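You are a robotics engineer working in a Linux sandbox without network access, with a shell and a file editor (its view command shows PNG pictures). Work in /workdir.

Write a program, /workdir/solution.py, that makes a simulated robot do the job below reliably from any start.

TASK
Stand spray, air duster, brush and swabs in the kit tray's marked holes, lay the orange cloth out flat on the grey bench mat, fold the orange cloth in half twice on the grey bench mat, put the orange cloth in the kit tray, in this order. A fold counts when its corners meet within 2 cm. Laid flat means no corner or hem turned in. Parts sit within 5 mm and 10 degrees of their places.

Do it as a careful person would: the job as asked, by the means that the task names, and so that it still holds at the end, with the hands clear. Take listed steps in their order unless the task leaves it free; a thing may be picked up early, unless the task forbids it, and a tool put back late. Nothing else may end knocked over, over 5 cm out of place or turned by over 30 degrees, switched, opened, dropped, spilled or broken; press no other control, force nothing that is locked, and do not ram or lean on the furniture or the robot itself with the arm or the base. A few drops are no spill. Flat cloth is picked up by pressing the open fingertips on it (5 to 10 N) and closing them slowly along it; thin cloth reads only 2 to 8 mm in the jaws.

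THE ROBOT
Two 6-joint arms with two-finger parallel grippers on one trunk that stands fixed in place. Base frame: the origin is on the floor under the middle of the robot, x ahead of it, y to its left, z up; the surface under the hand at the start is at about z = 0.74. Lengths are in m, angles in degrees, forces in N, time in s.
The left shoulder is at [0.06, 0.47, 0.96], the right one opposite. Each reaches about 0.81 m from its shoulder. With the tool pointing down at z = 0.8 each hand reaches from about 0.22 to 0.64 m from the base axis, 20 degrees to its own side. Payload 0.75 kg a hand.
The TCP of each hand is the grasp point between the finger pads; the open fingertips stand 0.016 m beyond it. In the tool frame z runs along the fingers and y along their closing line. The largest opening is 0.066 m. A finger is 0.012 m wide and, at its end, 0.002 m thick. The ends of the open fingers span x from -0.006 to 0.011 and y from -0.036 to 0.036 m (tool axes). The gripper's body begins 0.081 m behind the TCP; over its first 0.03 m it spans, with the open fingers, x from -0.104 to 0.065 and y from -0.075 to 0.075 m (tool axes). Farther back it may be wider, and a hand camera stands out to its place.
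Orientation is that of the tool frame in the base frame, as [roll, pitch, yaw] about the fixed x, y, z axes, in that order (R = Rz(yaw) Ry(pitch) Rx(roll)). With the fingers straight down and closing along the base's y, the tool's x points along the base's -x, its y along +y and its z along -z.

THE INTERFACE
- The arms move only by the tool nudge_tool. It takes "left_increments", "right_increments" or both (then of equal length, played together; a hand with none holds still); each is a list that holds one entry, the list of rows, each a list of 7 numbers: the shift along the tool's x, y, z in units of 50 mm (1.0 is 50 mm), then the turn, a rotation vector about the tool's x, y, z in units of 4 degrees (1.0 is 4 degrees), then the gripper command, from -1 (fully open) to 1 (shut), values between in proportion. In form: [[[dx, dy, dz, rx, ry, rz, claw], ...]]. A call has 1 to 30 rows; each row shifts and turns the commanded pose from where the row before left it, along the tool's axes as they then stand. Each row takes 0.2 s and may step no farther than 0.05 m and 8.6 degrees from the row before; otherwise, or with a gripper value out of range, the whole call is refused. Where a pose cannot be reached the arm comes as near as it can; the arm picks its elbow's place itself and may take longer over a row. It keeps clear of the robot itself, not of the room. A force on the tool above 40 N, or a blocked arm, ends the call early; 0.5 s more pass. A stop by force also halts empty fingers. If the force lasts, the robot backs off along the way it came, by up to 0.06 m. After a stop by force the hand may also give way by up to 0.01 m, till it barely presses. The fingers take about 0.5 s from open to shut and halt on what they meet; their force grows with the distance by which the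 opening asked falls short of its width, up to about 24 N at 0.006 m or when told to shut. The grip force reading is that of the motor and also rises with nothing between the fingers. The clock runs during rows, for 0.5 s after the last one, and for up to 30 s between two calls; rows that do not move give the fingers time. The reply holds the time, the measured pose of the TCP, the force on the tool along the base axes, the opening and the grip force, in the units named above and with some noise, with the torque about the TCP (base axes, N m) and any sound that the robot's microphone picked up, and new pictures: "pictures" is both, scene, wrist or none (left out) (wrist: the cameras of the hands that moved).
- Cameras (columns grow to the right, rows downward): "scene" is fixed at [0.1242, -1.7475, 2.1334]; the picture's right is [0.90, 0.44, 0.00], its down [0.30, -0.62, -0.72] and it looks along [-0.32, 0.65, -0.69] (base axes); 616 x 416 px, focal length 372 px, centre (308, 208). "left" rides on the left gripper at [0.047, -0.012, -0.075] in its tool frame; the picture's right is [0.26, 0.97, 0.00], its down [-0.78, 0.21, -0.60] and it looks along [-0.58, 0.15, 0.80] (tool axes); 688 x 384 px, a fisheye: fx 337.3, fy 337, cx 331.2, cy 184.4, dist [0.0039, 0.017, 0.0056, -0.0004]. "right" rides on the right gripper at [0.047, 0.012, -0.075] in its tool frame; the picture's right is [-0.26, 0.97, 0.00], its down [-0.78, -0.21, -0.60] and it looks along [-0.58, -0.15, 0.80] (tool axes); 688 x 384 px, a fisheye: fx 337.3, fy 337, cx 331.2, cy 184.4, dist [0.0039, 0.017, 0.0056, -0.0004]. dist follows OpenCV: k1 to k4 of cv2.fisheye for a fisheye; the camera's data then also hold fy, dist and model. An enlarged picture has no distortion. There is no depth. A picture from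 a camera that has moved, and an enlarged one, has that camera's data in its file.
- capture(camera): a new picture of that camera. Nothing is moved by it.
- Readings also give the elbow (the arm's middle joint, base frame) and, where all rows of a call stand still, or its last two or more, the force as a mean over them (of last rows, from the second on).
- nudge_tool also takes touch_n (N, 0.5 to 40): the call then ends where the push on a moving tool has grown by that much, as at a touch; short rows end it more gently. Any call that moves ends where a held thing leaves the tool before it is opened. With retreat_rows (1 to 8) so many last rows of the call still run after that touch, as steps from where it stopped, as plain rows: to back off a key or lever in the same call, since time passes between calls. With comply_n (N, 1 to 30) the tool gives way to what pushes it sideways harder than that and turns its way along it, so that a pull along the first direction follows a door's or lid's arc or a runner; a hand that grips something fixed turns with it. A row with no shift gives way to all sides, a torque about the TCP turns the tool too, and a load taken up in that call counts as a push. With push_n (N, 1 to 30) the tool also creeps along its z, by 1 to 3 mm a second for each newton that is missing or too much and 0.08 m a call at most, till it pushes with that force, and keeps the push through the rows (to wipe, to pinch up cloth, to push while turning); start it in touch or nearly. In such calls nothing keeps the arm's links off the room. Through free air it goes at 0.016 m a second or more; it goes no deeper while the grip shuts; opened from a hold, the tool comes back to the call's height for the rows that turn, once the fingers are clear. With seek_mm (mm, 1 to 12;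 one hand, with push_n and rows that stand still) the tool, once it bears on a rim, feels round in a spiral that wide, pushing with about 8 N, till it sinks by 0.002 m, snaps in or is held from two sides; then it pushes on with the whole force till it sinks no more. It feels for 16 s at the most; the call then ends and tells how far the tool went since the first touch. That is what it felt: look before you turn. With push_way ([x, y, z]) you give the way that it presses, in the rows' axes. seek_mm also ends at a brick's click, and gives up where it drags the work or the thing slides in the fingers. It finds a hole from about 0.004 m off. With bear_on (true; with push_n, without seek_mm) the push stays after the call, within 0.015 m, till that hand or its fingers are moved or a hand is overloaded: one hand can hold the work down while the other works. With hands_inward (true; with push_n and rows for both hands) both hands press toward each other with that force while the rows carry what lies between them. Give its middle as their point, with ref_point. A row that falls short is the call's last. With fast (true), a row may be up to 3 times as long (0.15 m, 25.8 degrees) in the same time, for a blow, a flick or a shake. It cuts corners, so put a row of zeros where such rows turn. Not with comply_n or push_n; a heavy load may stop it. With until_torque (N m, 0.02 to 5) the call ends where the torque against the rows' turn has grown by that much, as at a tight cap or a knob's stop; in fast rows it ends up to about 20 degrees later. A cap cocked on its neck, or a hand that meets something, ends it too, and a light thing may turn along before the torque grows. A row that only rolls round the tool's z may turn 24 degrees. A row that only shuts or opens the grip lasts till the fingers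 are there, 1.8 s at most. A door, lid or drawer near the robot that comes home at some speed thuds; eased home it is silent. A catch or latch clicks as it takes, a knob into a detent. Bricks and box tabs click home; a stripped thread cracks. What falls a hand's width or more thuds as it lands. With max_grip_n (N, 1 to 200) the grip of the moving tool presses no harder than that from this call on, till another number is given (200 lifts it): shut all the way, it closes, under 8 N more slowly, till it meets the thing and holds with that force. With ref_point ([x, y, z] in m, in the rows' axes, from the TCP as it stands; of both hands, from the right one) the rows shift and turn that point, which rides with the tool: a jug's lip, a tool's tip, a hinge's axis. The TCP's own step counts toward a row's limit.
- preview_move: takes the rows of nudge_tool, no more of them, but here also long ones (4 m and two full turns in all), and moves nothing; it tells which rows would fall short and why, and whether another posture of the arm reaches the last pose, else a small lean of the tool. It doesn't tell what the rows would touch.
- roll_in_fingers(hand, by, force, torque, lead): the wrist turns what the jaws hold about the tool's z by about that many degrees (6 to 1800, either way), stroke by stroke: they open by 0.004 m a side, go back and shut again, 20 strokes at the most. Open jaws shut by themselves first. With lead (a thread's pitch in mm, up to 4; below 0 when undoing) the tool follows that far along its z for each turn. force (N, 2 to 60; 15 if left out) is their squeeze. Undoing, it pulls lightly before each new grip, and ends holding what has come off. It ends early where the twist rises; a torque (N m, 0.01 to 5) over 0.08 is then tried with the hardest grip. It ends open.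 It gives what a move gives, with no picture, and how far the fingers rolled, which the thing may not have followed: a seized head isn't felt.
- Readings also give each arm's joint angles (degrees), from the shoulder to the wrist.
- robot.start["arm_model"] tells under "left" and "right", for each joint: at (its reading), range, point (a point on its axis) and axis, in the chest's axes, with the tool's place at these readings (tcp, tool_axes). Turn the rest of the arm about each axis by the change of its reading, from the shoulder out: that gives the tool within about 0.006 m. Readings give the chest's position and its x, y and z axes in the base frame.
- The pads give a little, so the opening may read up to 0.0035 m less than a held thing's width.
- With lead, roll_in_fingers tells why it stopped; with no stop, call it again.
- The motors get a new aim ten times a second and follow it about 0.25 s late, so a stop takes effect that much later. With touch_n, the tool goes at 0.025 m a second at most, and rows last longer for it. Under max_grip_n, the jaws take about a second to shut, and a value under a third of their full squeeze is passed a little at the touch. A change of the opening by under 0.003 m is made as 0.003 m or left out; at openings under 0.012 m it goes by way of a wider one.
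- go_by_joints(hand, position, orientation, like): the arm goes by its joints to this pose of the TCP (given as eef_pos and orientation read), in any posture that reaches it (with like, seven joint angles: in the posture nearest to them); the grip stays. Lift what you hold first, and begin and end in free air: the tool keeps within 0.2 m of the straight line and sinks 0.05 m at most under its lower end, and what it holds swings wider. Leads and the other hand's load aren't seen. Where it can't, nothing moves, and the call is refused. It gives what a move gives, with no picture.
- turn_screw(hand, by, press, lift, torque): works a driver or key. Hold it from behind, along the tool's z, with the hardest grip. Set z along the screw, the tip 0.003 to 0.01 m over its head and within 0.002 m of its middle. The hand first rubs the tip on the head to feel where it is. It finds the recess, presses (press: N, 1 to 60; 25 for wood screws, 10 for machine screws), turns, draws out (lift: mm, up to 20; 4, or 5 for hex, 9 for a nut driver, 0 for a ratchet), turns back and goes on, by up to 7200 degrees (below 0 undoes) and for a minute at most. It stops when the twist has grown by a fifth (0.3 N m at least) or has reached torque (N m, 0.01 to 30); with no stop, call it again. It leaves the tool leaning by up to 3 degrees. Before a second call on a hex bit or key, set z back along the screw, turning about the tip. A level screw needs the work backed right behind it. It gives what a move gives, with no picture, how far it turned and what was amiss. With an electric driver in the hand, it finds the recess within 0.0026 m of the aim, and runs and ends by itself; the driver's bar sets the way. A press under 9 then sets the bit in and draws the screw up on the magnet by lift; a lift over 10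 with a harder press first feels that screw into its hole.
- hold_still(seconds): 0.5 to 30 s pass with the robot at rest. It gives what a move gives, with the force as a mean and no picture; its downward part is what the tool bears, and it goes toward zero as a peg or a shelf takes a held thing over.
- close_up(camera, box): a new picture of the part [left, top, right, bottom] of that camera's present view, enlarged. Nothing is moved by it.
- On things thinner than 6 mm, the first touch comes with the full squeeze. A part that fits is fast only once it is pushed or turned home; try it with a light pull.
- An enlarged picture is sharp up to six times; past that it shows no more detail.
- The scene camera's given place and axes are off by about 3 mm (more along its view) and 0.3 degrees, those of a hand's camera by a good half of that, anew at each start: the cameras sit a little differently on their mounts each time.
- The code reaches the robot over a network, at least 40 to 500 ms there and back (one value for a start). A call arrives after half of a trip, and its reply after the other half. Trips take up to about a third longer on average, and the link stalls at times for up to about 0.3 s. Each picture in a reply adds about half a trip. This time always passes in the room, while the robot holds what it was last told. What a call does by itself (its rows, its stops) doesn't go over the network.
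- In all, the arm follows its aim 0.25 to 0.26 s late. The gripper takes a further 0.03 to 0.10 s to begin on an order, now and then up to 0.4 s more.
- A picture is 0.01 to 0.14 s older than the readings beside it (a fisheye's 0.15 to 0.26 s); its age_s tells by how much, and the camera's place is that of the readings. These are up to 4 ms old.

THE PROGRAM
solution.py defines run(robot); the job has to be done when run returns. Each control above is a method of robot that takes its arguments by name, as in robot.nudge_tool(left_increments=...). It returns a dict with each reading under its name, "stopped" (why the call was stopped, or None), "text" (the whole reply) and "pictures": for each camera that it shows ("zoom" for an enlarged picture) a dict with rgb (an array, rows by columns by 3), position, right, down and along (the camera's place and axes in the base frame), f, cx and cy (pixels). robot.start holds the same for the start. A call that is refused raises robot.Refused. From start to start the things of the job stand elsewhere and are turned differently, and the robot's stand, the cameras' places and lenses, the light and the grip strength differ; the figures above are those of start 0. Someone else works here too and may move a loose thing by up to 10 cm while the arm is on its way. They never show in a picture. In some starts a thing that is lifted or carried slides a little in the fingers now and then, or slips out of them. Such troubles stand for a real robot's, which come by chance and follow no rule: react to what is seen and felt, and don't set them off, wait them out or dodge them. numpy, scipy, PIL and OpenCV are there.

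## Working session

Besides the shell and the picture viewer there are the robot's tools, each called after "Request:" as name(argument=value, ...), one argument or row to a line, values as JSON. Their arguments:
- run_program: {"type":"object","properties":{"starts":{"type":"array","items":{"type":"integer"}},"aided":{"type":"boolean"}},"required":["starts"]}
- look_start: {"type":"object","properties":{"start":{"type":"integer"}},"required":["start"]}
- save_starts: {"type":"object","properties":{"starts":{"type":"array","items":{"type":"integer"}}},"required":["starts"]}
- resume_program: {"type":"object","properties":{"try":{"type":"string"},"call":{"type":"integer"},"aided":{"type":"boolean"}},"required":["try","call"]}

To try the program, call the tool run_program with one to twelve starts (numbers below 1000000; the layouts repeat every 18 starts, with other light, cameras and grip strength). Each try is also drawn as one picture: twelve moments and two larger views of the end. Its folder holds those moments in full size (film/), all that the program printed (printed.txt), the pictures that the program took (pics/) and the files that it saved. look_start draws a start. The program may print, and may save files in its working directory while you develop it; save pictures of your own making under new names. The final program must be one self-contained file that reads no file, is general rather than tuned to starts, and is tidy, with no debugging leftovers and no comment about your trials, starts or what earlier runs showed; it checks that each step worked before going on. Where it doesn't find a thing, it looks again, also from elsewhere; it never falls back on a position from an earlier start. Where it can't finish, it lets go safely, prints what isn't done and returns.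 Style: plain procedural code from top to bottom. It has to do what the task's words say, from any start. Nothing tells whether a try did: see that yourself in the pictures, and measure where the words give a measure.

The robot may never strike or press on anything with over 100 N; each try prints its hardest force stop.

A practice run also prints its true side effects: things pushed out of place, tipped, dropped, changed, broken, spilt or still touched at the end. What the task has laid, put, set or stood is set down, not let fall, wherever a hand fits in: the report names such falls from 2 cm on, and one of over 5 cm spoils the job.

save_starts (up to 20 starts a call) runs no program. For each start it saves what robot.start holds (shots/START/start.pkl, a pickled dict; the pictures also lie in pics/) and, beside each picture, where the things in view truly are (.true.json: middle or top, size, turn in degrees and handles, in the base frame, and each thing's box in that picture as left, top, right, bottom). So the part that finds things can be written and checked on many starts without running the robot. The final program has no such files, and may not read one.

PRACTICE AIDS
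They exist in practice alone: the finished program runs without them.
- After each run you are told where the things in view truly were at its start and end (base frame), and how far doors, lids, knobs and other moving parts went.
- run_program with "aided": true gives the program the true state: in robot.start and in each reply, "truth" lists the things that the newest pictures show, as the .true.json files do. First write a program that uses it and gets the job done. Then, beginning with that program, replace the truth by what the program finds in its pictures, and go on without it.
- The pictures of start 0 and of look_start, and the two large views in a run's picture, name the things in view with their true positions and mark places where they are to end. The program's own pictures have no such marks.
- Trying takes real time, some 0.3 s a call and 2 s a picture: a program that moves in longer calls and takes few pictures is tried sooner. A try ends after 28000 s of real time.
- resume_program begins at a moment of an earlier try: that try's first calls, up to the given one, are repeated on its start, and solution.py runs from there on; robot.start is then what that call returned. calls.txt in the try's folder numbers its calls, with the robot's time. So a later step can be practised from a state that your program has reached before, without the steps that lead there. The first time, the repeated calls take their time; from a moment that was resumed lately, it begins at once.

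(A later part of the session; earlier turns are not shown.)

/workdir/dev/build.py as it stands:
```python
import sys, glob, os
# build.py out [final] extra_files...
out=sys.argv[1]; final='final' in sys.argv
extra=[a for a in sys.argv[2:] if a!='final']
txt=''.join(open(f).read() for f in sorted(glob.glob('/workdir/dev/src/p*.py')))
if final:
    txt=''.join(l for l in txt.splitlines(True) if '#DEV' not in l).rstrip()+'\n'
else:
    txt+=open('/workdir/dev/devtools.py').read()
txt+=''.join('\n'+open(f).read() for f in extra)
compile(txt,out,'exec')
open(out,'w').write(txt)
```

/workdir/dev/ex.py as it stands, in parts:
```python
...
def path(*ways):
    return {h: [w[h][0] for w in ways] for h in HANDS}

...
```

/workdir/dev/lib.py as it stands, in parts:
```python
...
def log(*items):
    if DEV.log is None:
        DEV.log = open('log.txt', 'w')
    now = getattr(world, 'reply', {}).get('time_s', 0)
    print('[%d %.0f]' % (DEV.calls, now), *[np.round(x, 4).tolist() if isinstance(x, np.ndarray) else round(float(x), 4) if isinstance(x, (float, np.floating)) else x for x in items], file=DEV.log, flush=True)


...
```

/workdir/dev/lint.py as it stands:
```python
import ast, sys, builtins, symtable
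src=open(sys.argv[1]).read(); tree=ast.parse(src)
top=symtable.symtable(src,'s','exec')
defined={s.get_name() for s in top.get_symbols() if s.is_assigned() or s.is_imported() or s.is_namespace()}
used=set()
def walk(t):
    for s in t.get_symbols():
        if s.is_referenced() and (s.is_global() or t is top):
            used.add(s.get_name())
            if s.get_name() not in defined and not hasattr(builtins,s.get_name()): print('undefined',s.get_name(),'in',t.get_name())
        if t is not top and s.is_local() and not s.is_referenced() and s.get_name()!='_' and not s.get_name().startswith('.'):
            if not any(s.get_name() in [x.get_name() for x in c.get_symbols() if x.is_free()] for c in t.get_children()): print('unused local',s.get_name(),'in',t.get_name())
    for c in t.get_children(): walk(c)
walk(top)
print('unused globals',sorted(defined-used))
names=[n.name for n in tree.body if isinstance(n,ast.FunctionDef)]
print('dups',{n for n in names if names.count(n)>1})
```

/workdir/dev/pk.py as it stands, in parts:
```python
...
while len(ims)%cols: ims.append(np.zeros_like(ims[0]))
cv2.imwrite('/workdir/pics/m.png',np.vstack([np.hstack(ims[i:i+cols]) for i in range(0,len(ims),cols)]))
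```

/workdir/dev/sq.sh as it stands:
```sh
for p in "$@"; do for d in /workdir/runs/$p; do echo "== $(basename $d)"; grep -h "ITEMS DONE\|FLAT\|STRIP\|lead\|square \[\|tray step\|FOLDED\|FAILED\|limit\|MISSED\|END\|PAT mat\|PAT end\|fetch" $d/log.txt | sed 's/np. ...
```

```bash
cd /workdir; sed -i 's/tray step/step /' dev/sq.sh; python3 dev/build.py solution.py final; python3 dev/lint.py solution.py | grep -v "unused local"; grep -n "DEV\|log(" solution.py | head; wc solution.py
```

```text
unused globals ['run']
dups set()
299:    logs = np.log(view.rgb + 12)
  2282  14027 110908 solution.py
```

Request:
run_program(
  starts=[108,109,110,111],
  aided=false,
)

```text
start 108: the program ran to its end; ended at 2636 s after 1467 calls; force stops 0; side effects: none; picture: runs/131_start108/film.png
truly, at the start (base frame, m): screen spray bottle middle [0.547, 0.112, 0.795], turned 65.0 degrees; air duster can middle [0.482, 0.249, 0.802], turned -32.0 degrees; keyboard brush middle [0.28, 0.198, 0.788], turned -90.0 degrees; swab tube middle [0.412, 0.275, 0.783], turned 47.0 degrees; orange cloth middle [0.438, -0.013, 0.761], its own corners [[0.341, 0.014, 0.764], [0.435, -0.032, 0.743], [0.41, -0.093, 0.793], [0.514, 0.125, 0.743]], 30% lying open; grey bench mat top [0.484, -0.048, 0.74], turned -90.0 degrees; kit tray top [0.315, -0.29, 0.744], turned -90.0 degrees; kit tray middle [0.355, -0.29, 0.757], turned -90.0 degrees; port board middle [0.034, 0.777, 0.745], turned -5.0 degrees; ribbed parts board middle [0.007, 0.675, 0.747], turned 0.0 degrees
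truly, at the end (base frame, m): screen spray bottle middle [0.472, -0.212, 0.799], turned 38.0 degrees; air duster can middle [0.472, -0.267, 0.806], turned -147.0 degrees; keyboard brush middle [0.47, -0.323, 0.792], turned -100.0 degrees; swab tube middle [0.471, -0.369, 0.787], turned -149.0 degrees; orange cloth middle [0.459, -0.05, 0.758], its own corners [[0.392, -0.137, 0.748], [0.539, -0.088, 0.765], [0.456, -0.149, 0.792], [0.348, -0.001, 0.767]], 30% lying open; grey bench mat top [0.484, -0.048, 0.74], turned -90.0 degrees; kit tray top [0.315, -0.29, 0.744], turned -90.0 degrees; kit tray middle [0.355, -0.29, 0.757], turned -90.0 degrees
Stopped because out of reach. Not done: lay the cloth out flat; fold it twice; put it in the kit tray.

start 109: the program ran to its end; ended at 2062 s after 1217 calls; force stops 0; side effects: none; picture: runs/131_start109/film.png
truly, at the start (base frame, m): screen spray bottle middle [0.314, 0.157, 0.795], turned 107.0 degrees; air duster can middle [0.245, 0.18, 0.802], turned -127.0 degrees; keyboard brush middle [0.448, 0.263, 0.788], turned -86.0 degrees; swab tube middle [0.531, 0.11, 0.783], turned 111.0 degrees; orange cloth middle [0.376, -0.032, 0.763], its own corners [[0.288, 0.024, 0.752], [0.365, -0.059, 0.742], [0.334, -0.094, 0.794], [0.448, 0.08, 0.743]], 27% lying open; grey bench mat top [0.484, -0.048, 0.74], turned -90.0 degrees; kit tray top [0.315, -0.29, 0.744], turned -90.0 degrees; kit tray middle [0.355, -0.29, 0.757], turned -90.0 degrees
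truly, at the end (base frame, m): screen spray bottle middle [0.471, -0.212, 0.799], turned 85.0 degrees; air duster can middle [0.472, -0.27, 0.806], turned -171.0 degrees; keyboard brush middle [0.471, -0.322, 0.792], turned 94.0 degrees; swab tube middle [0.472, -0.371, 0.787], turned -18.0 degrees; orange cloth middle [0.311, -0.298, 0.758], its own corners [[0.377, -0.365, 0.766], [0.378, -0.383, 0.759], [0.375, -0.383, 0.753], [0.371, -0.38, 0.747]], 25% lying open; grey bench mat top [0.484, -0.048, 0.74], turned -90.0 degrees; kit tray top [0.315, -0.29, 0.744], turned -90.0 degrees; kit tray middle [0.355, -0.29, 0.757], turned -90.0 degrees; key cap middle [0.315, -0.527, 0.757], turned -90.0 degrees; key cap middle [0.275, -0.527, 0.757], turned 0.0 degrees; key cap middle [0.355, -0.527, 0.757], turned -90.0 degrees; key cap middle [0.395, -0.527, 0.757], turned -90.0 degrees; key cap middle [0.435, -0.527, 0.757], turned -90.0 degrees; key cap middle [0.315, -0.565, 0.757], turned -90.0 degrees; key cap middle [0.275, -0.565, 0.757], turned -90.0 degrees; key cap middle [0.355, -0.565, 0.757], turned 0.0 degrees

start 110: the program ran to its end; ended at 1405 s after 889 calls; force stops 0; side effects: none; picture: runs/131_start110/film.png
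truly, at the start (base frame, m): screen spray bottle middle [0.261, 0.141, 0.795], turned -70.0 degrees; air duster can middle [0.38, 0.087, 0.802], turned -111.0 degrees; keyboard brush middle [0.254, 0.094, 0.788], turned -100.0 degrees; swab tube middle [0.447, 0.199, 0.783], turned 81.0 degrees; orange cloth middle [0.44, -0.045, 0.759], its own corners [[0.348, -0.002, 0.768], [0.431, -0.07, 0.743], [0.466, -0.198, 0.763], [0.496, 0.08, 0.743]], 35% lying open; grey bench mat top [0.484, -0.098, 0.74], turned -90.0 degrees; kit tray top [0.315, -0.34, 0.744], turned -90.0 degrees; kit tray middle [0.355, -0.34, 0.757], turned -90.0 degrees
truly, at the end (base frame, m): screen spray bottle middle [0.471, -0.263, 0.799], turned -67.0 degrees; air duster can middle [0.472, -0.319, 0.806], turned -96.0 degrees; keyboard brush middle [0.47, -0.373, 0.792], turned -138.0 degrees; swab tube middle [0.471, -0.42, 0.787], turned 25.0 degrees; orange cloth middle [0.31, -0.351, 0.757], its own corners [[0.384, -0.431, 0.749], [0.385, -0.42, 0.747], [0.385, -0.413, 0.77], [0.388, -0.43, 0.755]], 26% lying open; grey bench mat top [0.484, -0.098, 0.74], turned -90.0 degrees; kit tray top [0.315, -0.34, 0.744], turned -90.0 degrees; kit tray middle [0.355, -0.34, 0.757], turned -90.0 degrees; key cap middle [0.315, -0.577, 0.757], turned -90.0 degrees; key cap middle [0.355, -0.577, 0.757], turned -90.0 degrees; key cap middle [0.275, -0.577, 0.757], turned 0.0 degrees; key cap middle [0.395, -0.577, 0.757], turned -90.0 degrees; key cap middle [0.435, -0.577, 0.757], turned -90.0 degrees; key cap middle [0.315, -0.615, 0.757], turned -90.0 degrees; key cap middle [0.355, -0.615, 0.757], turned 0.0 degrees; key cap middle [0.275, -0.615, 0.757], turned -90.0 degrees

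start 111: the program ran to its end; ended at 950 s after 608 calls; force stops 0; side effects: none; picture: runs/131_start111/film.png
truly, at the start (base frame, m): screen spray bottle middle [0.25, 0.086, 0.795], turned -34.0 degrees; air duster can middle [0.247, 0.177, 0.802], turned -113.0 degrees; keyboard brush middle [0.245, 0.243, 0.788], turned -92.0 degrees; swab tube middle [0.631, 0.269, 0.783], turned -39.0 degrees; orange cloth middle [0.429, 0.0, 0.76], its own corners [[0.332, 0.03, 0.766], [0.433, -0.022, 0.743], [0.466, -0.143, 0.743], [0.5, 0.121, 0.743]], 32% lying open; grey bench mat top [0.534, -0.048, 0.74], turned -90.0 degrees; kit tray top [0.365, -0.29, 0.744], turned -90.0 degrees; kit tray middle [0.405, -0.29, 0.757], turned -90.0 degrees
truly, at the end (base frame, m): screen spray bottle middle [0.521, -0.212, 0.799], turned -90.0 degrees; air duster can middle [0.521, -0.269, 0.806], turned -157.0 degrees; keyboard brush middle [0.52, -0.324, 0.792], turned -148.0 degrees; swab tube middle [0.522, -0.37, 0.787], turned -117.0 degrees; orange cloth middle [0.362, -0.297, 0.759], its own corners [[0.434, -0.361, 0.747], [0.435, -0.364, 0.773], [0.436, -0.37, 0.756], [0.43, -0.38, 0.751]], 26% lying open; grey bench mat top [0.534, -0.048, 0.74], turned -90.0 degrees; kit tray top [0.365, -0.29, 0.744], turned -90.0 degrees; kit tray middle [0.405, -0.29, 0.757], turned -90.0 degrees; key cap middle [0.325, -0.527, 0.757], turned 0.0 degrees; key cap middle [0.365, -0.527, 0.757], turned -90.0 degrees; key cap middle [0.405, -0.527, 0.757], turned -90.0 degrees; key cap middle [0.445, -0.527, 0.757], turned -90.0 degrees; key cap middle [0.325, -0.565, 0.757], turned -90.0 degrees; key cap middle [0.365, -0.565, 0.757], turned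 -90.0 degrees; key cap middle [0.405, -0.565, 0.757], turned 0.0 degrees; key cap middle [0.485, -0.527, 0.757], turned -90.0 degrees
```

View /workdir/runs/131_start108/film.png

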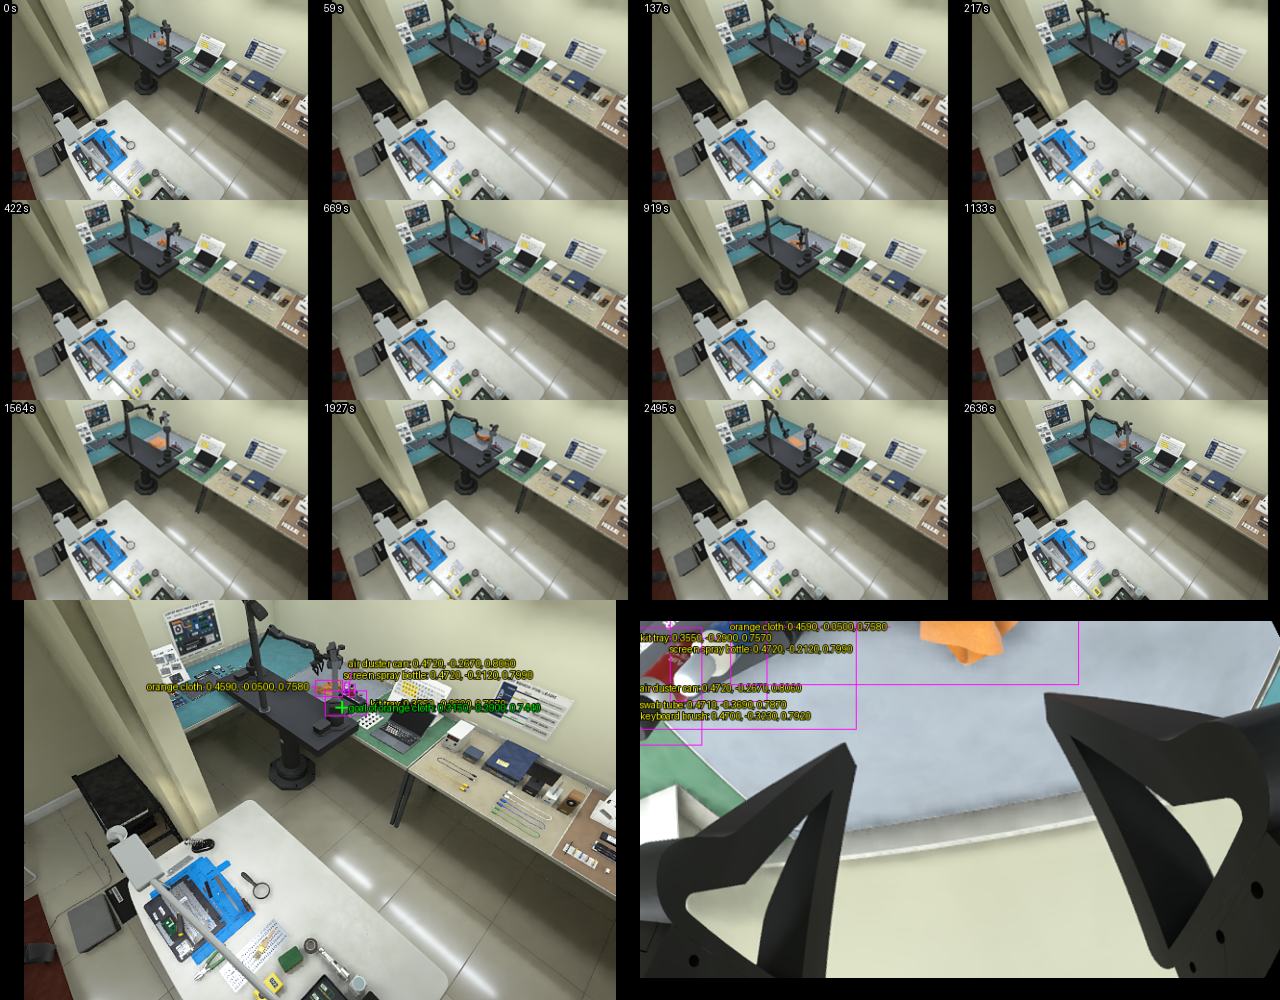

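```bash
cd /workdir; ls runs/131_start108; ls runs/131_start108/pics | wc -l; ls runs/131_start108/pics | tail; tail -30 runs/131_start108/calls.txt | cut -c1-250; cat runs/131_start108/pics/$(ls runs/131_start108/pics | grep json | tail -1)
```

```text
calls.txt
film
film.png
pics
printed.txt
solution.py
414
958_zoom.json
958_zoom.png
977_zoom.json
977_zoom.png
978_zoom.json
978_zoom.png
998_zoom.json
998_zoom.png
999_zoom.json
999_zoom.png
1434 2563.8 s nudge_tool
1435 2569.9 s nudge_tool
1436 2571.4 s nudge_tool
1437 2573.3 s nudge_tool
1438 2577.8 s nudge_tool
1439 2579.1 s nudge_tool
1440 2583.7 s nudge_tool
1441 2586.2 s nudge_tool
1442 2587.8 s nudge_tool
1443 2593.3 s nudge_tool
1444 2593.5 s close_up
1445 2593.8 s close_up
1446 2597.9 s nudge_tool
1447 2599.3 s nudge_tool
1448 2600.2 s nudge_tool
1449 2601.1 s nudge_tool
1450 2602.0 s nudge_tool
1451 2602.9 s nudge_tool
1452 2612.0 s nudge_tool
1453 2613.7 s nudge_tool
1454 2615.7 s nudge_tool
1455 2618.2 s nudge_tool
1456 2619.2 s go_by_joints
1457 2620.1 s go_by_joints
1458 2622.4 s nudge_tool
1459 2625.0 s nudge_tool
1460 2631.3 s nudge_tool
1461 2633.0 s nudge_tool
1462 2634.7 s nudge_tool
1463 2635.7 s nudge_tool
{"position": [0.3068, -0.0874, 1.1876], "right": [0.0781, 0.9669, 0.2429], "down": [0.7071, -0.2254, 0.6702], "along": [0.7028, 0.1193, -0.7012], "f": 257.7, "cx": 336.2, "cy": 502.2, "age_s": 0.231}
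```

```bash
cd /workdir; cat > dev/seq.py <<'EOF'
import sys,glob,os,json,cv2,numpy as np
# seq.py run cols size first : last zoom of each look, cropped round the orange
run,cols,size,first=sys.argv[1],int(sys.argv[2]),int(sys.argv[3]),int(sys.argv[4])
F=sorted((int(os.path.basename(f).split('_')[0]),f) for f in glob.glob('/workdir/runs/%s/pics/*_zoom.png'%run))
N={n for n,_ in F}; ims=[]
for n,f in F:
    if n<first or n+1 in N: continue
    im=cv2.imread(f); b,g,r=[im[...,k].astype(float)+5 for k in range(3)]
    m=((r/b>1.9)&(r/g>1.2)&(r/g<2.2)&(g/b>1.2)).astype(np.uint8); m=cv2.morphologyEx(m,cv2.MORPH_OPEN,np.ones((5,5)))
    ys,xs=np.nonzero(m)
    if len(xs)<300: continue
    c=((xs.min()+xs.max())/2,(ys.min()+ys.max())/2); h=max(xs.ptp() if hasattr(xs,'ptp') else np.ptp(xs),np.ptp(ys))*0.6+8
    M=np.array([[size/2/h,0,size/2-c[0]*size/2/h],[0,size/2/h,size/2-c[1]*size/2/h]])
    im=cv2.warpAffine(im,M,(size,size),flags=cv2.INTER_AREA); cv2.putText(im,str(n),(2,12),0,0.45,(0,255,255),1); ims.append(im)
while len(ims)%cols: ims.append(np.zeros_like(ims[0]))
cv2.imwrite('/workdir/pics/m.png',np.vstack([np.hstack(ims[i:i+cols]) for i in range(0,len(ims),cols)]))
EOF
sed -i 's/xs.ptp() if hasattr(xs,.ptp.) else np.ptp(xs)/np.ptp(xs)/' dev/seq.py; python3 dev/seq.py 131_start108 11 170 240; tail -5 runs/131_start108/calls.txt
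```

```text
1459 2625.0 s nudge_tool
1460 2631.3 s nudge_tool
1461 2633.0 s nudge_tool
1462 2634.7 s nudge_tool
1463 2635.7 s nudge_tool
```

View /workdir/pics/m.png

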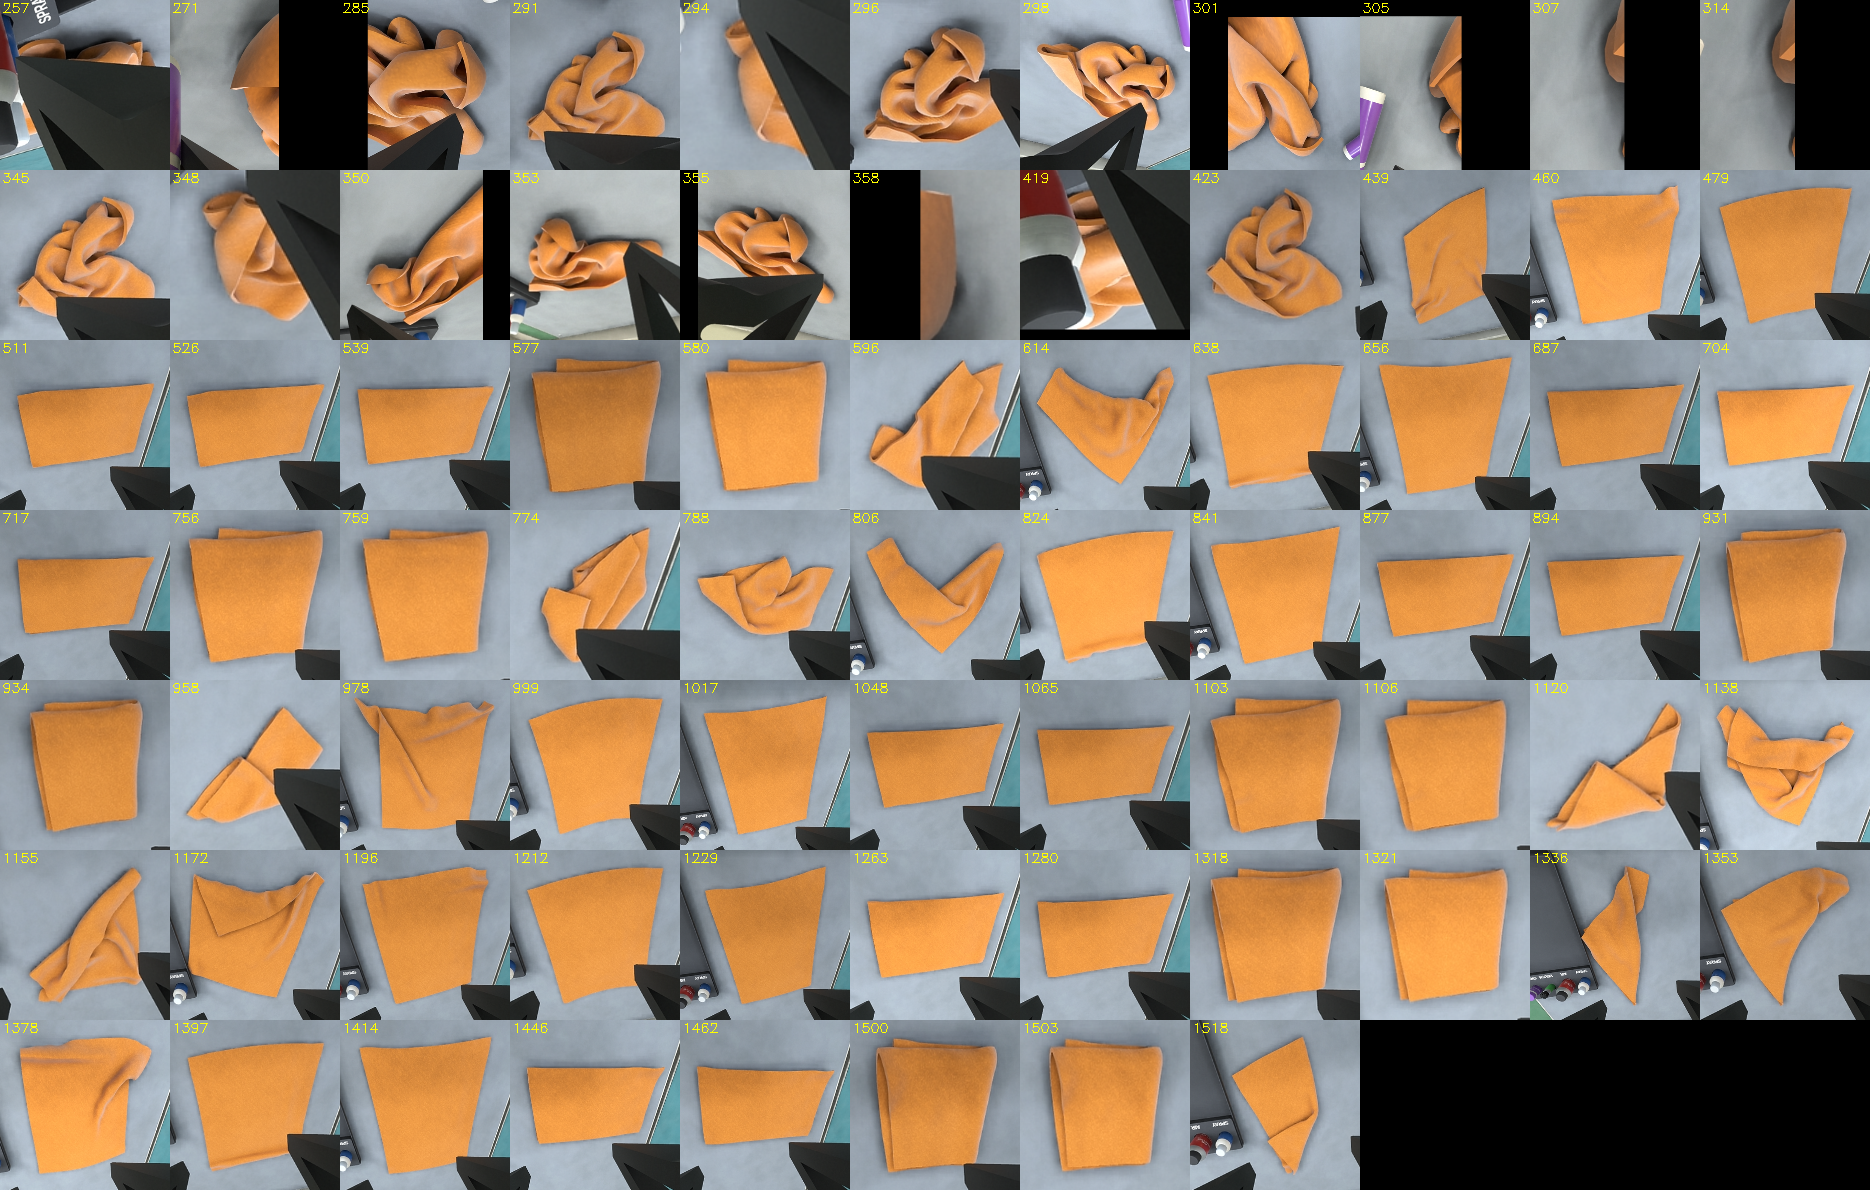

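```bash
cd /workdir; for s in 109 110 111; do python3 dev/seq.py 131_start$s 13 145 290; cp pics/m.png pics/m$s.png; done; python3 -c "
import cv2,numpy as np
cv2.imwrite('pics/m.png',np.vstack([cv2.imread('pics/m%d.png'%s) for s in (109,110,111)]))"
```

```text
(no output)
```

View /workdir/pics/m.png

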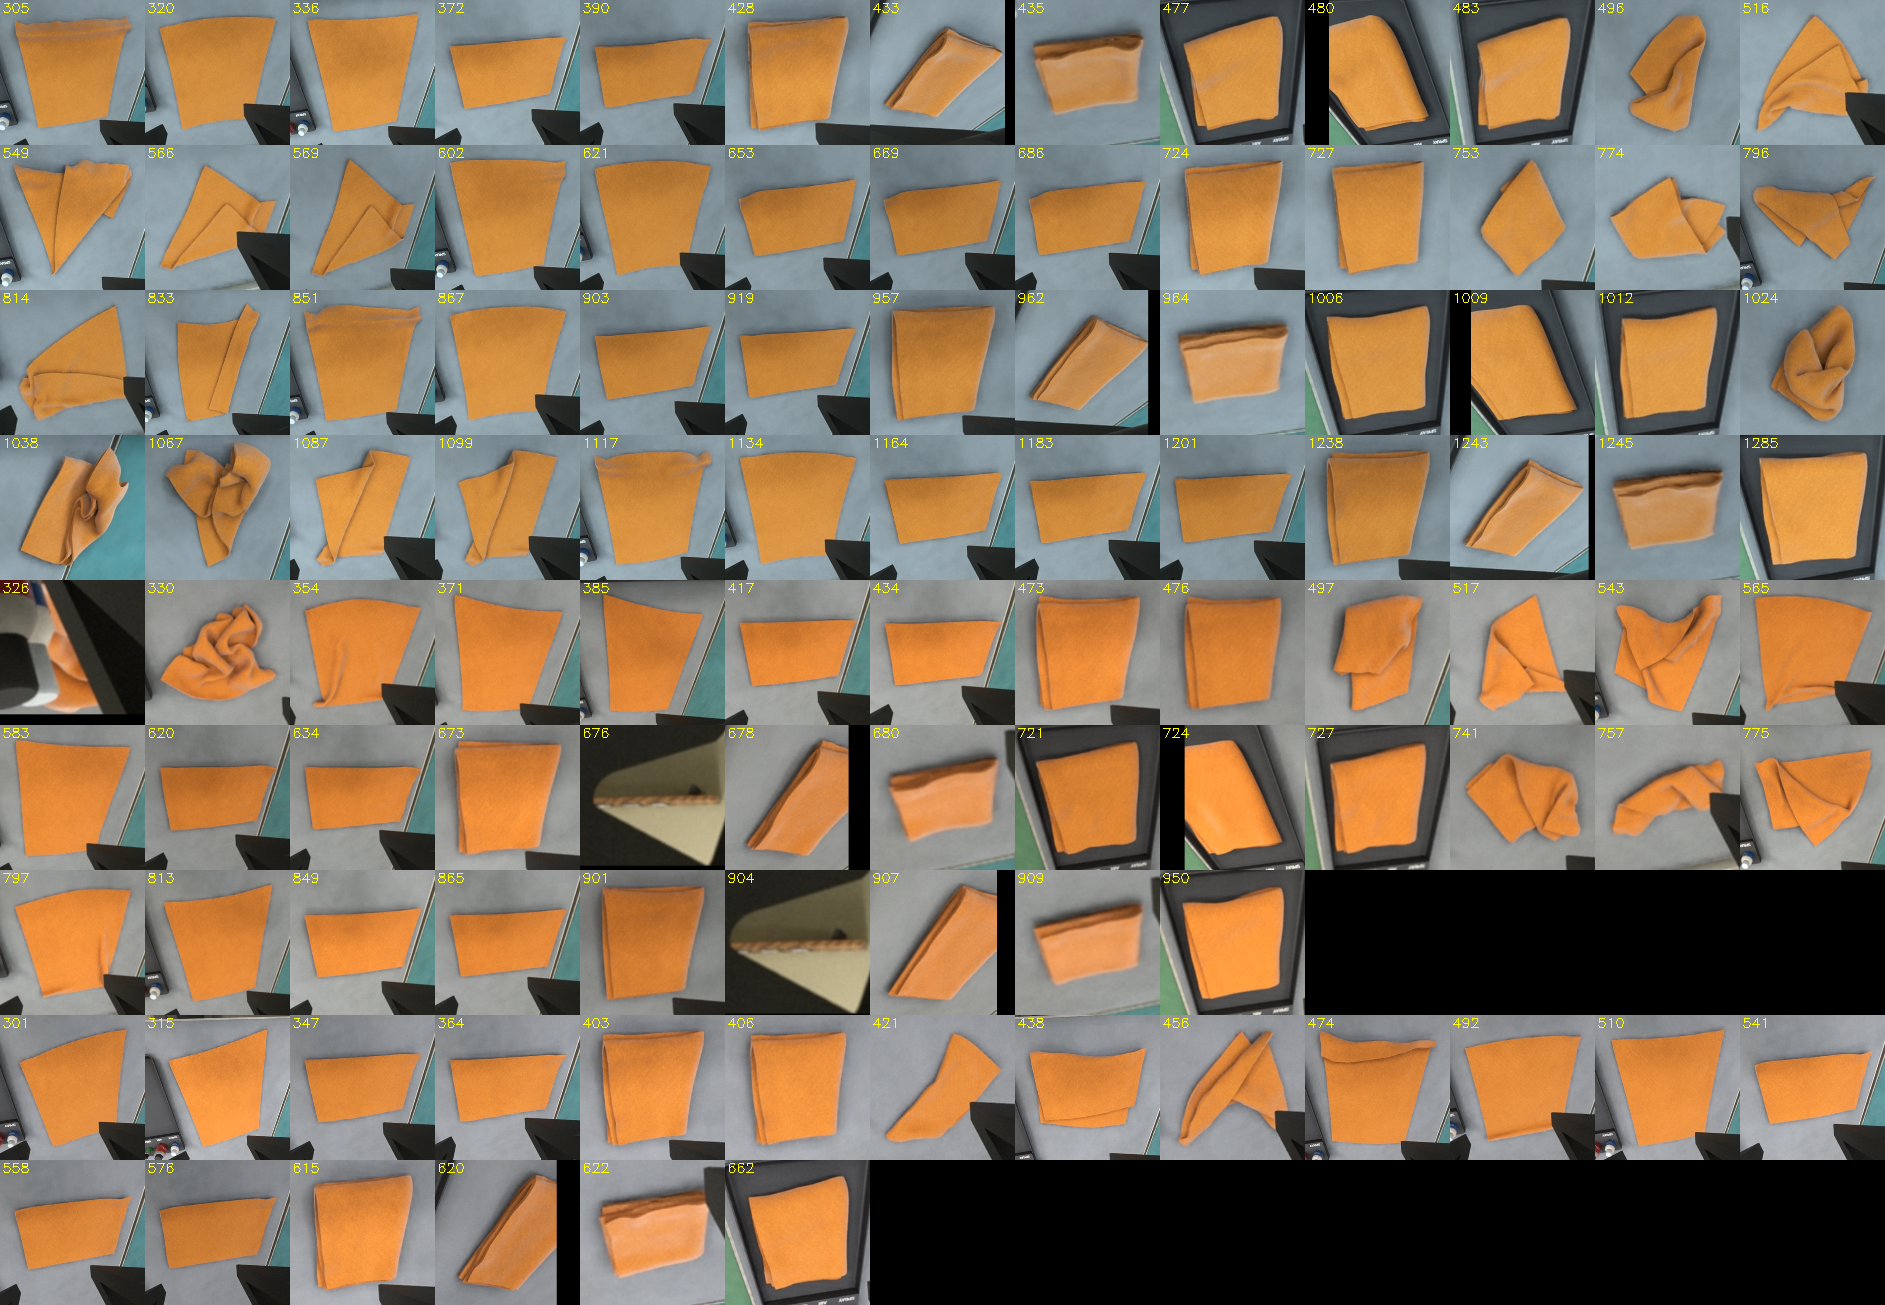

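```bash
cd /workdir; cat > dev/land.py <<'EOF'
import sys,re,glob,numpy as np
for run in sorted(sum([glob.glob('/workdir/runs/'+p) for p in sys.argv[1:]],[])):
  L=open(run+'/log.txt').read().split('\n')
  def pat(l):
    m=re.search(r'K (\[.*?\]) x (\[.*?\]) y (\[.*?\]) z (\[.*?\]) SPREAD (\d+).*tips (.*)',l); K,x,y,z,s,t=[np.array(eval(g)) for g in m.groups()]; return K,x+K[0],y+K[1],z,s,t
  for i,l in enumerate(L):
    if ' ends ' in l:
        start,end=eval(re.search(r'ends (.*)',l).group(1).replace('] [','],[')); start,end=np.array(start)*1000,np.array(end)*1000
        sc=[k for k in range(i) if 'scooped 0' in L[k]][-1]; dep=eval(re.search(r'scooped (\S+) (.*)',L[sc]).group(2)); w=float(re.search(r'scooped (\S+)',L[sc]).group(1))
        st=[k for k in range(i) if 'STRIP' in L[k]][-1]
        try:
            o=min(k for k in range(i,len(L)) if 'PAT opened' in L[k]); m=min(k for k in range(i,len(L)) if 'PAT mat' in L[k])
        except ValueError: continue
        a=pat(L[[k for k in range(o) if 'PAT steer' in L[k]][-1]]); b=pat(L[o]); c=pat(L[m]); s0=pat(L[[k for k in range(i,len(L)) if 'PAT scooped' in L[k]][0]])
        sq=[L[k] for k in range(m,min(m+4,len(L))) if 'square [' in L[k]]
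        print('%-12s w %.1f depth %3.0f start-k2 %3.0f end-k1 %3.0f | %s | tip-end %3.0f z%d k2,k3-tip %s z%s | final-end %s S%s | %s'%(run.split('/')[-1],w*1000,dep[1],start[1]-s0[2][2:].max(),end[1]-s0[2][:2].min(),re.search(r'right.*\] ?left \[.*?\]',L[st]).group(0).replace(', ',' '),a[5][0][1]-end[1],a[5][0][2],a[2][2:]-a[5][0][1],a[3][2:],(c[2]-end[1]).round().astype(int),c[4],re.sub(r'(\.\d)\d+',r'\1',sq[0].split('square')[1]) if sq else ''))
EOF
python3 dev/land.py "128_*" "129_*" "130_*"
```

```text
128_start1   w 6.0 depth -37 start-k2  -0 end-k1   4 | right [4 -12 3] left [6 -11 3] | tip-end  43 z765 k2,k3-tip [-22 -18] z[48 51] | final-end [ 8 -4  5 11] S14 |  [3.9, 13.2] -6.1
128_start10  w 4.4 depth -38 start-k2   0 end-k1   4 | right [-8 -15 4] left [11 -15 3] | tip-end  45 z764 k2,k3-tip [-30 -20] z[36 43] | final-end [12 -3  3  9] S16 |  [3.7, 17.2] -4.7
128_start11  w 6.4 depth -35 start-k2  -1 end-k1   1 | right [-13 -14 4] left [11 -18 8] | tip-end  46 z764 k2,k3-tip [-24 -20] z[16 29] | final-end [13 -1 24 24] S34 |  [6.3, 36.5] -3.9
128_start11  w 4.6 depth -37 start-k2   1 end-k1  -1 | right [-2 -7 7] left [12 -10 4] | tip-end  44 z765 k2,k3-tip [-28 -14] z[45 47] | final-end [ 8  1  3 15] S14 |  [0.6, 9.0] -5.3
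128_start13  w 4.7 depth -38 start-k2   4 end-k1   4 | right [-6 -11 5] left [10 -11 4] | tip-end  46 z765 k2,k3-tip [-22  -7] z[39 31] | final-end [ 7 -4 16 37] S46 |  [7.4, 31.2] -13.0
128_start13  w 5.9 depth -37 start-k2   3 end-k1   5 | right [-8 -12 8] left [10 -11 5] | tip-end  44 z766 k2,k3-tip [-18 -11] z[42 48] | final-end [ 8 -4  9 15] S22 |  [8.7, 23.6] -5.3
128_start13  w 4.7 depth -38 start-k2   8 end-k1   3 | right [6 6 1] left [3 1 6] | tip-end  45 z764 k2,k3-tip [-25 -15] z[48 44] | final-end [-3  2  4 18] S22 |  [0.0, 8.0] -0.9
128_start14  w 5.9 depth -37 start-k2   3 end-k1   5 | right [-3 -6 19] left [10 -11 4] | tip-end  46 z764 k2,k3-tip [-29  16] z[36 42] | final-end [ 1 -6  5  5] S17 |  [13.2, 17.3] -0.1
128_start4   w 6.2 depth -34 start-k2   2 end-k1   4 | right [-2 -14 1] left [18 -17 8] | tip-end  45 z765 k2,k3-tip [-32  -9] z[37 57] | final-end [10 -4  4 10] S19 |  [2.2, 1.8] -7.7
128_start6   w 6.1 depth -35 start-k2  -0 end-k1   2 | right [-8 -13 20] left [11 -16 3] | tip-end  46 z765 k2,k3-tip [-37 -26] z[34 43] | final-end [11 -4  0  2] S16 |  [4.1, 2.1] -0.6
128_start8   w 5.9 depth -35 start-k2   0 end-k1   5 | right [-5 -15 4] left [12 -16 10] | tip-end  44 z766 k2,k3-tip [-33 -15] z[44 57] | final-end [ 9 -6 -1  1] S16 |  [4.1, 0.6] -1.8
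129_start11  w 6.2 depth -36 start-k2   1 end-k1   3 | right [-1 -11 5] left [10 -11 6] | tip-end  40 z764 k2,k3-tip [-33 -21] z[44 31] | final-end [ 9 -2 -6 16] S22 |  [1.7, 3.6] -6.4
129_start12  w 4.5 depth -34 start-k2   4 end-k1  -1 | right [1 -2 7] left [3 1 5] | tip-end  44 z765 k2,k3-tip [-26  -3] z[48 34] | final-end [ 4 -9 -6 24] S33 |  [2.4, 8.3] -4.5
129_start13  w 4.7 depth -36 start-k2   2 end-k1   3 | right [-1 -11 4] left [8 -8 5] | tip-end  41 z763 k2,k3-tip [-27 -13] z[39 46] | final-end [ 9 -2  4 10] S12 |  [6.2, 11.7] -0.5
129_start15  w 4.5 depth -37 start-k2   2 end-k1  -1 | right [6 -9 8] left [7 -6 8] | tip-end  42 z764 k2,k3-tip [-25 -14] z[45 49] | final-end [10  0  3 14] S14 |  [12.5, 3.2] -2.6
129_start3   w 6.2 depth -36 start-k2   3 end-k1   1 | right [-12 -9 7] left [3 -6 4] | tip-end  40 z765 k2,k3-tip [-28 -20] z[46 47] | final-end [ 8 -1 -2  8] S14 |  [2.6, 11.1] -4.8
129_start5   w 4.8 depth -36 start-k2   1 end-k1   2 | right [4 -13 1] left [8 -13 3] | tip-end  42 z764 k2,k3-tip [-25 -20] z[34 41] | final-end [11 -3 10 13] S16 |  [5.9, 1.3] -3.3
129_start7   w 6.5 depth -37 start-k2  12 end-k1  10 | right [-6 -15 6] left [15 -18 5] | tip-end  41 z765 k2,k3-tip [-32 -17] z[27 30] | final-end [  5 -11  -2   4] S17 |  [11.6, 15.4] -4.1
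129_start9   w 4.9 depth -35 start-k2   0 end-k1  -1 | right [4 -10 2] left [8 -10 4] | tip-end  41 z766 k2,k3-tip [-27 -10] z[39 32] | final-end [10 -1  6 28] S31 |  [1.0, 9.8] -11.3
129_start9   w 6.0 depth -38 start-k2   3 end-k1   0 | right [4 -10 2] left [8 -14 14] | tip-end  44 z765 k2,k3-tip [-30 -17] z[36 52] | final-end [11 -4 -5 -2] S17 |  [10.2, 6.1] 3.3
130_start0   w 5.0 depth -36 start-k2   2 end-k1  -1 | right [3 -4 15] left [8 -7 4] | tip-end  41 z761 k2,k3-tip [-18 -14] z[63 63] | final-end [  4  -3 -21  -9] S25 |  [22.1, 18.8] 9.5 step 11.5
130_start0   w 6.7 depth -36 start-k2   2 end-k1   2 | right [0 -14 4] left [15 -18 6] | tip-end  40 z766 k2,k3-tip [-27 -14] z[43 58] | final-end [11 -3  1  0] S14 |  [9.6, 8.5] -0.8 step 4.5
130_start0   w 5.0 depth -36 start-k2   6 end-k1   2 | right [-4 -6 13] left [9 -9 13] | tip-end  42 z760 k2,k3-tip [-35 -22] z[55 57] | final-end [  4  -4 -16  -8] S20 |  [28.0, 14.9] 10.7 step 11.5
130_start0   w 4.8 depth -36 start-k2   6 end-k1   1 | right [-2 -10 1] left [6 -7 7] | tip-end  39 z768 k2,k3-tip [-26 -15] z[51 54] | final-end [ 8 -3 -8  2] S16 |  [5.6, 8.9] 2.6 step 15.0
130_start11  w 4.8 depth -37 start-k2   3 end-k1  -0 | right [1 -6 11] left [8 -7 -1] | tip-end  40 z766 k2,k3-tip [-23 -15] z[49 50] | final-end [ 7  0 -1 10] S12 |  [3.9, 8.2] -3.6 step 14.5
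130_start12  w 6.1 depth -35 start-k2  -2 end-k1  -0 | right [0 -12 2] left [7 -8 5] | tip-end  42 z764 k2,k3-tip [-19  -6] z[57 55] | final-end [12 -1 -9  5] S21 |  [10.3, 12.1] 1.7 step 15.5
130_start16  w 7.8 depth -38 start-k2   2 end-k1   3 | right [4 -7 4] left [7 -8 2] | tip-end  41 z765 k2,k3-tip [-29 -14] z[48 29] | final-end [ 5 -2 -4 26] S30 |  [1.5, 6.1] -10.8 step 32.0
130_start16  w 4.4 depth -37 start-k2   4 end-k1   1 | right [-1 -5 6] left [6 -8 9] | tip-end  40 z764 k2,k3-tip [-28 -16] z[40 44] | final-end [ 5  0  4 16] S16 |  [1.4, 7.0] -1.8 step 18.5
130_start16  w 4.7 depth -37 start-k2   2 end-k1   1 | right [0 -7 7] left [6 -8 3] | tip-end  43 z765 k2,k3-tip [-24 -17] z[45 46] | final-end [ 5 -1  4 13] S14 |  [2.3, 7.8] -4.5 step 16.0
130_start17  w 7.4 depth -36 start-k2   3 end-k1   2 | right [-1 -12 9] left [4 -9 8] | tip-end  43 z768 k2,k3-tip [-32 -23] z[47 51] | final-end [10 -2 -3  3] S13 |  [1.6, 4.8] 2.6 step 11.5
130_start17  w 4.7 depth -36 start-k2  -0 end-k1   0 | right [7 -6 5] left [5 -7 6] | tip-end  42 z765 k2,k3-tip [-26  53] z[51 60] | final-end [ 4 -2 -4 78] S134 |  [0.0, 5.2] -5.2 step 0.0
130_start2   w 4.7 depth -38 start-k2  -3 end-k1   3 | right [0 -12 2] left [9 -11 2] | tip-end  42 z764 k2,k3-tip [-26 -12] z[52 54] | final-end [ 8 -3 -4  7] S13 |  [0.0, 1.5] -3.5 step 15.0
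130_start2   w 4.6 depth -36 start-k2   7 end-k1   3 | right [5 -2 10] left [7 -5 6] | tip-end  43 z765 k2,k3-tip [-30 -19] z[47 43] | final-end [-1 -4  0 13] S17 |  [7.8, 2.4] -0.8 step 17.5
```

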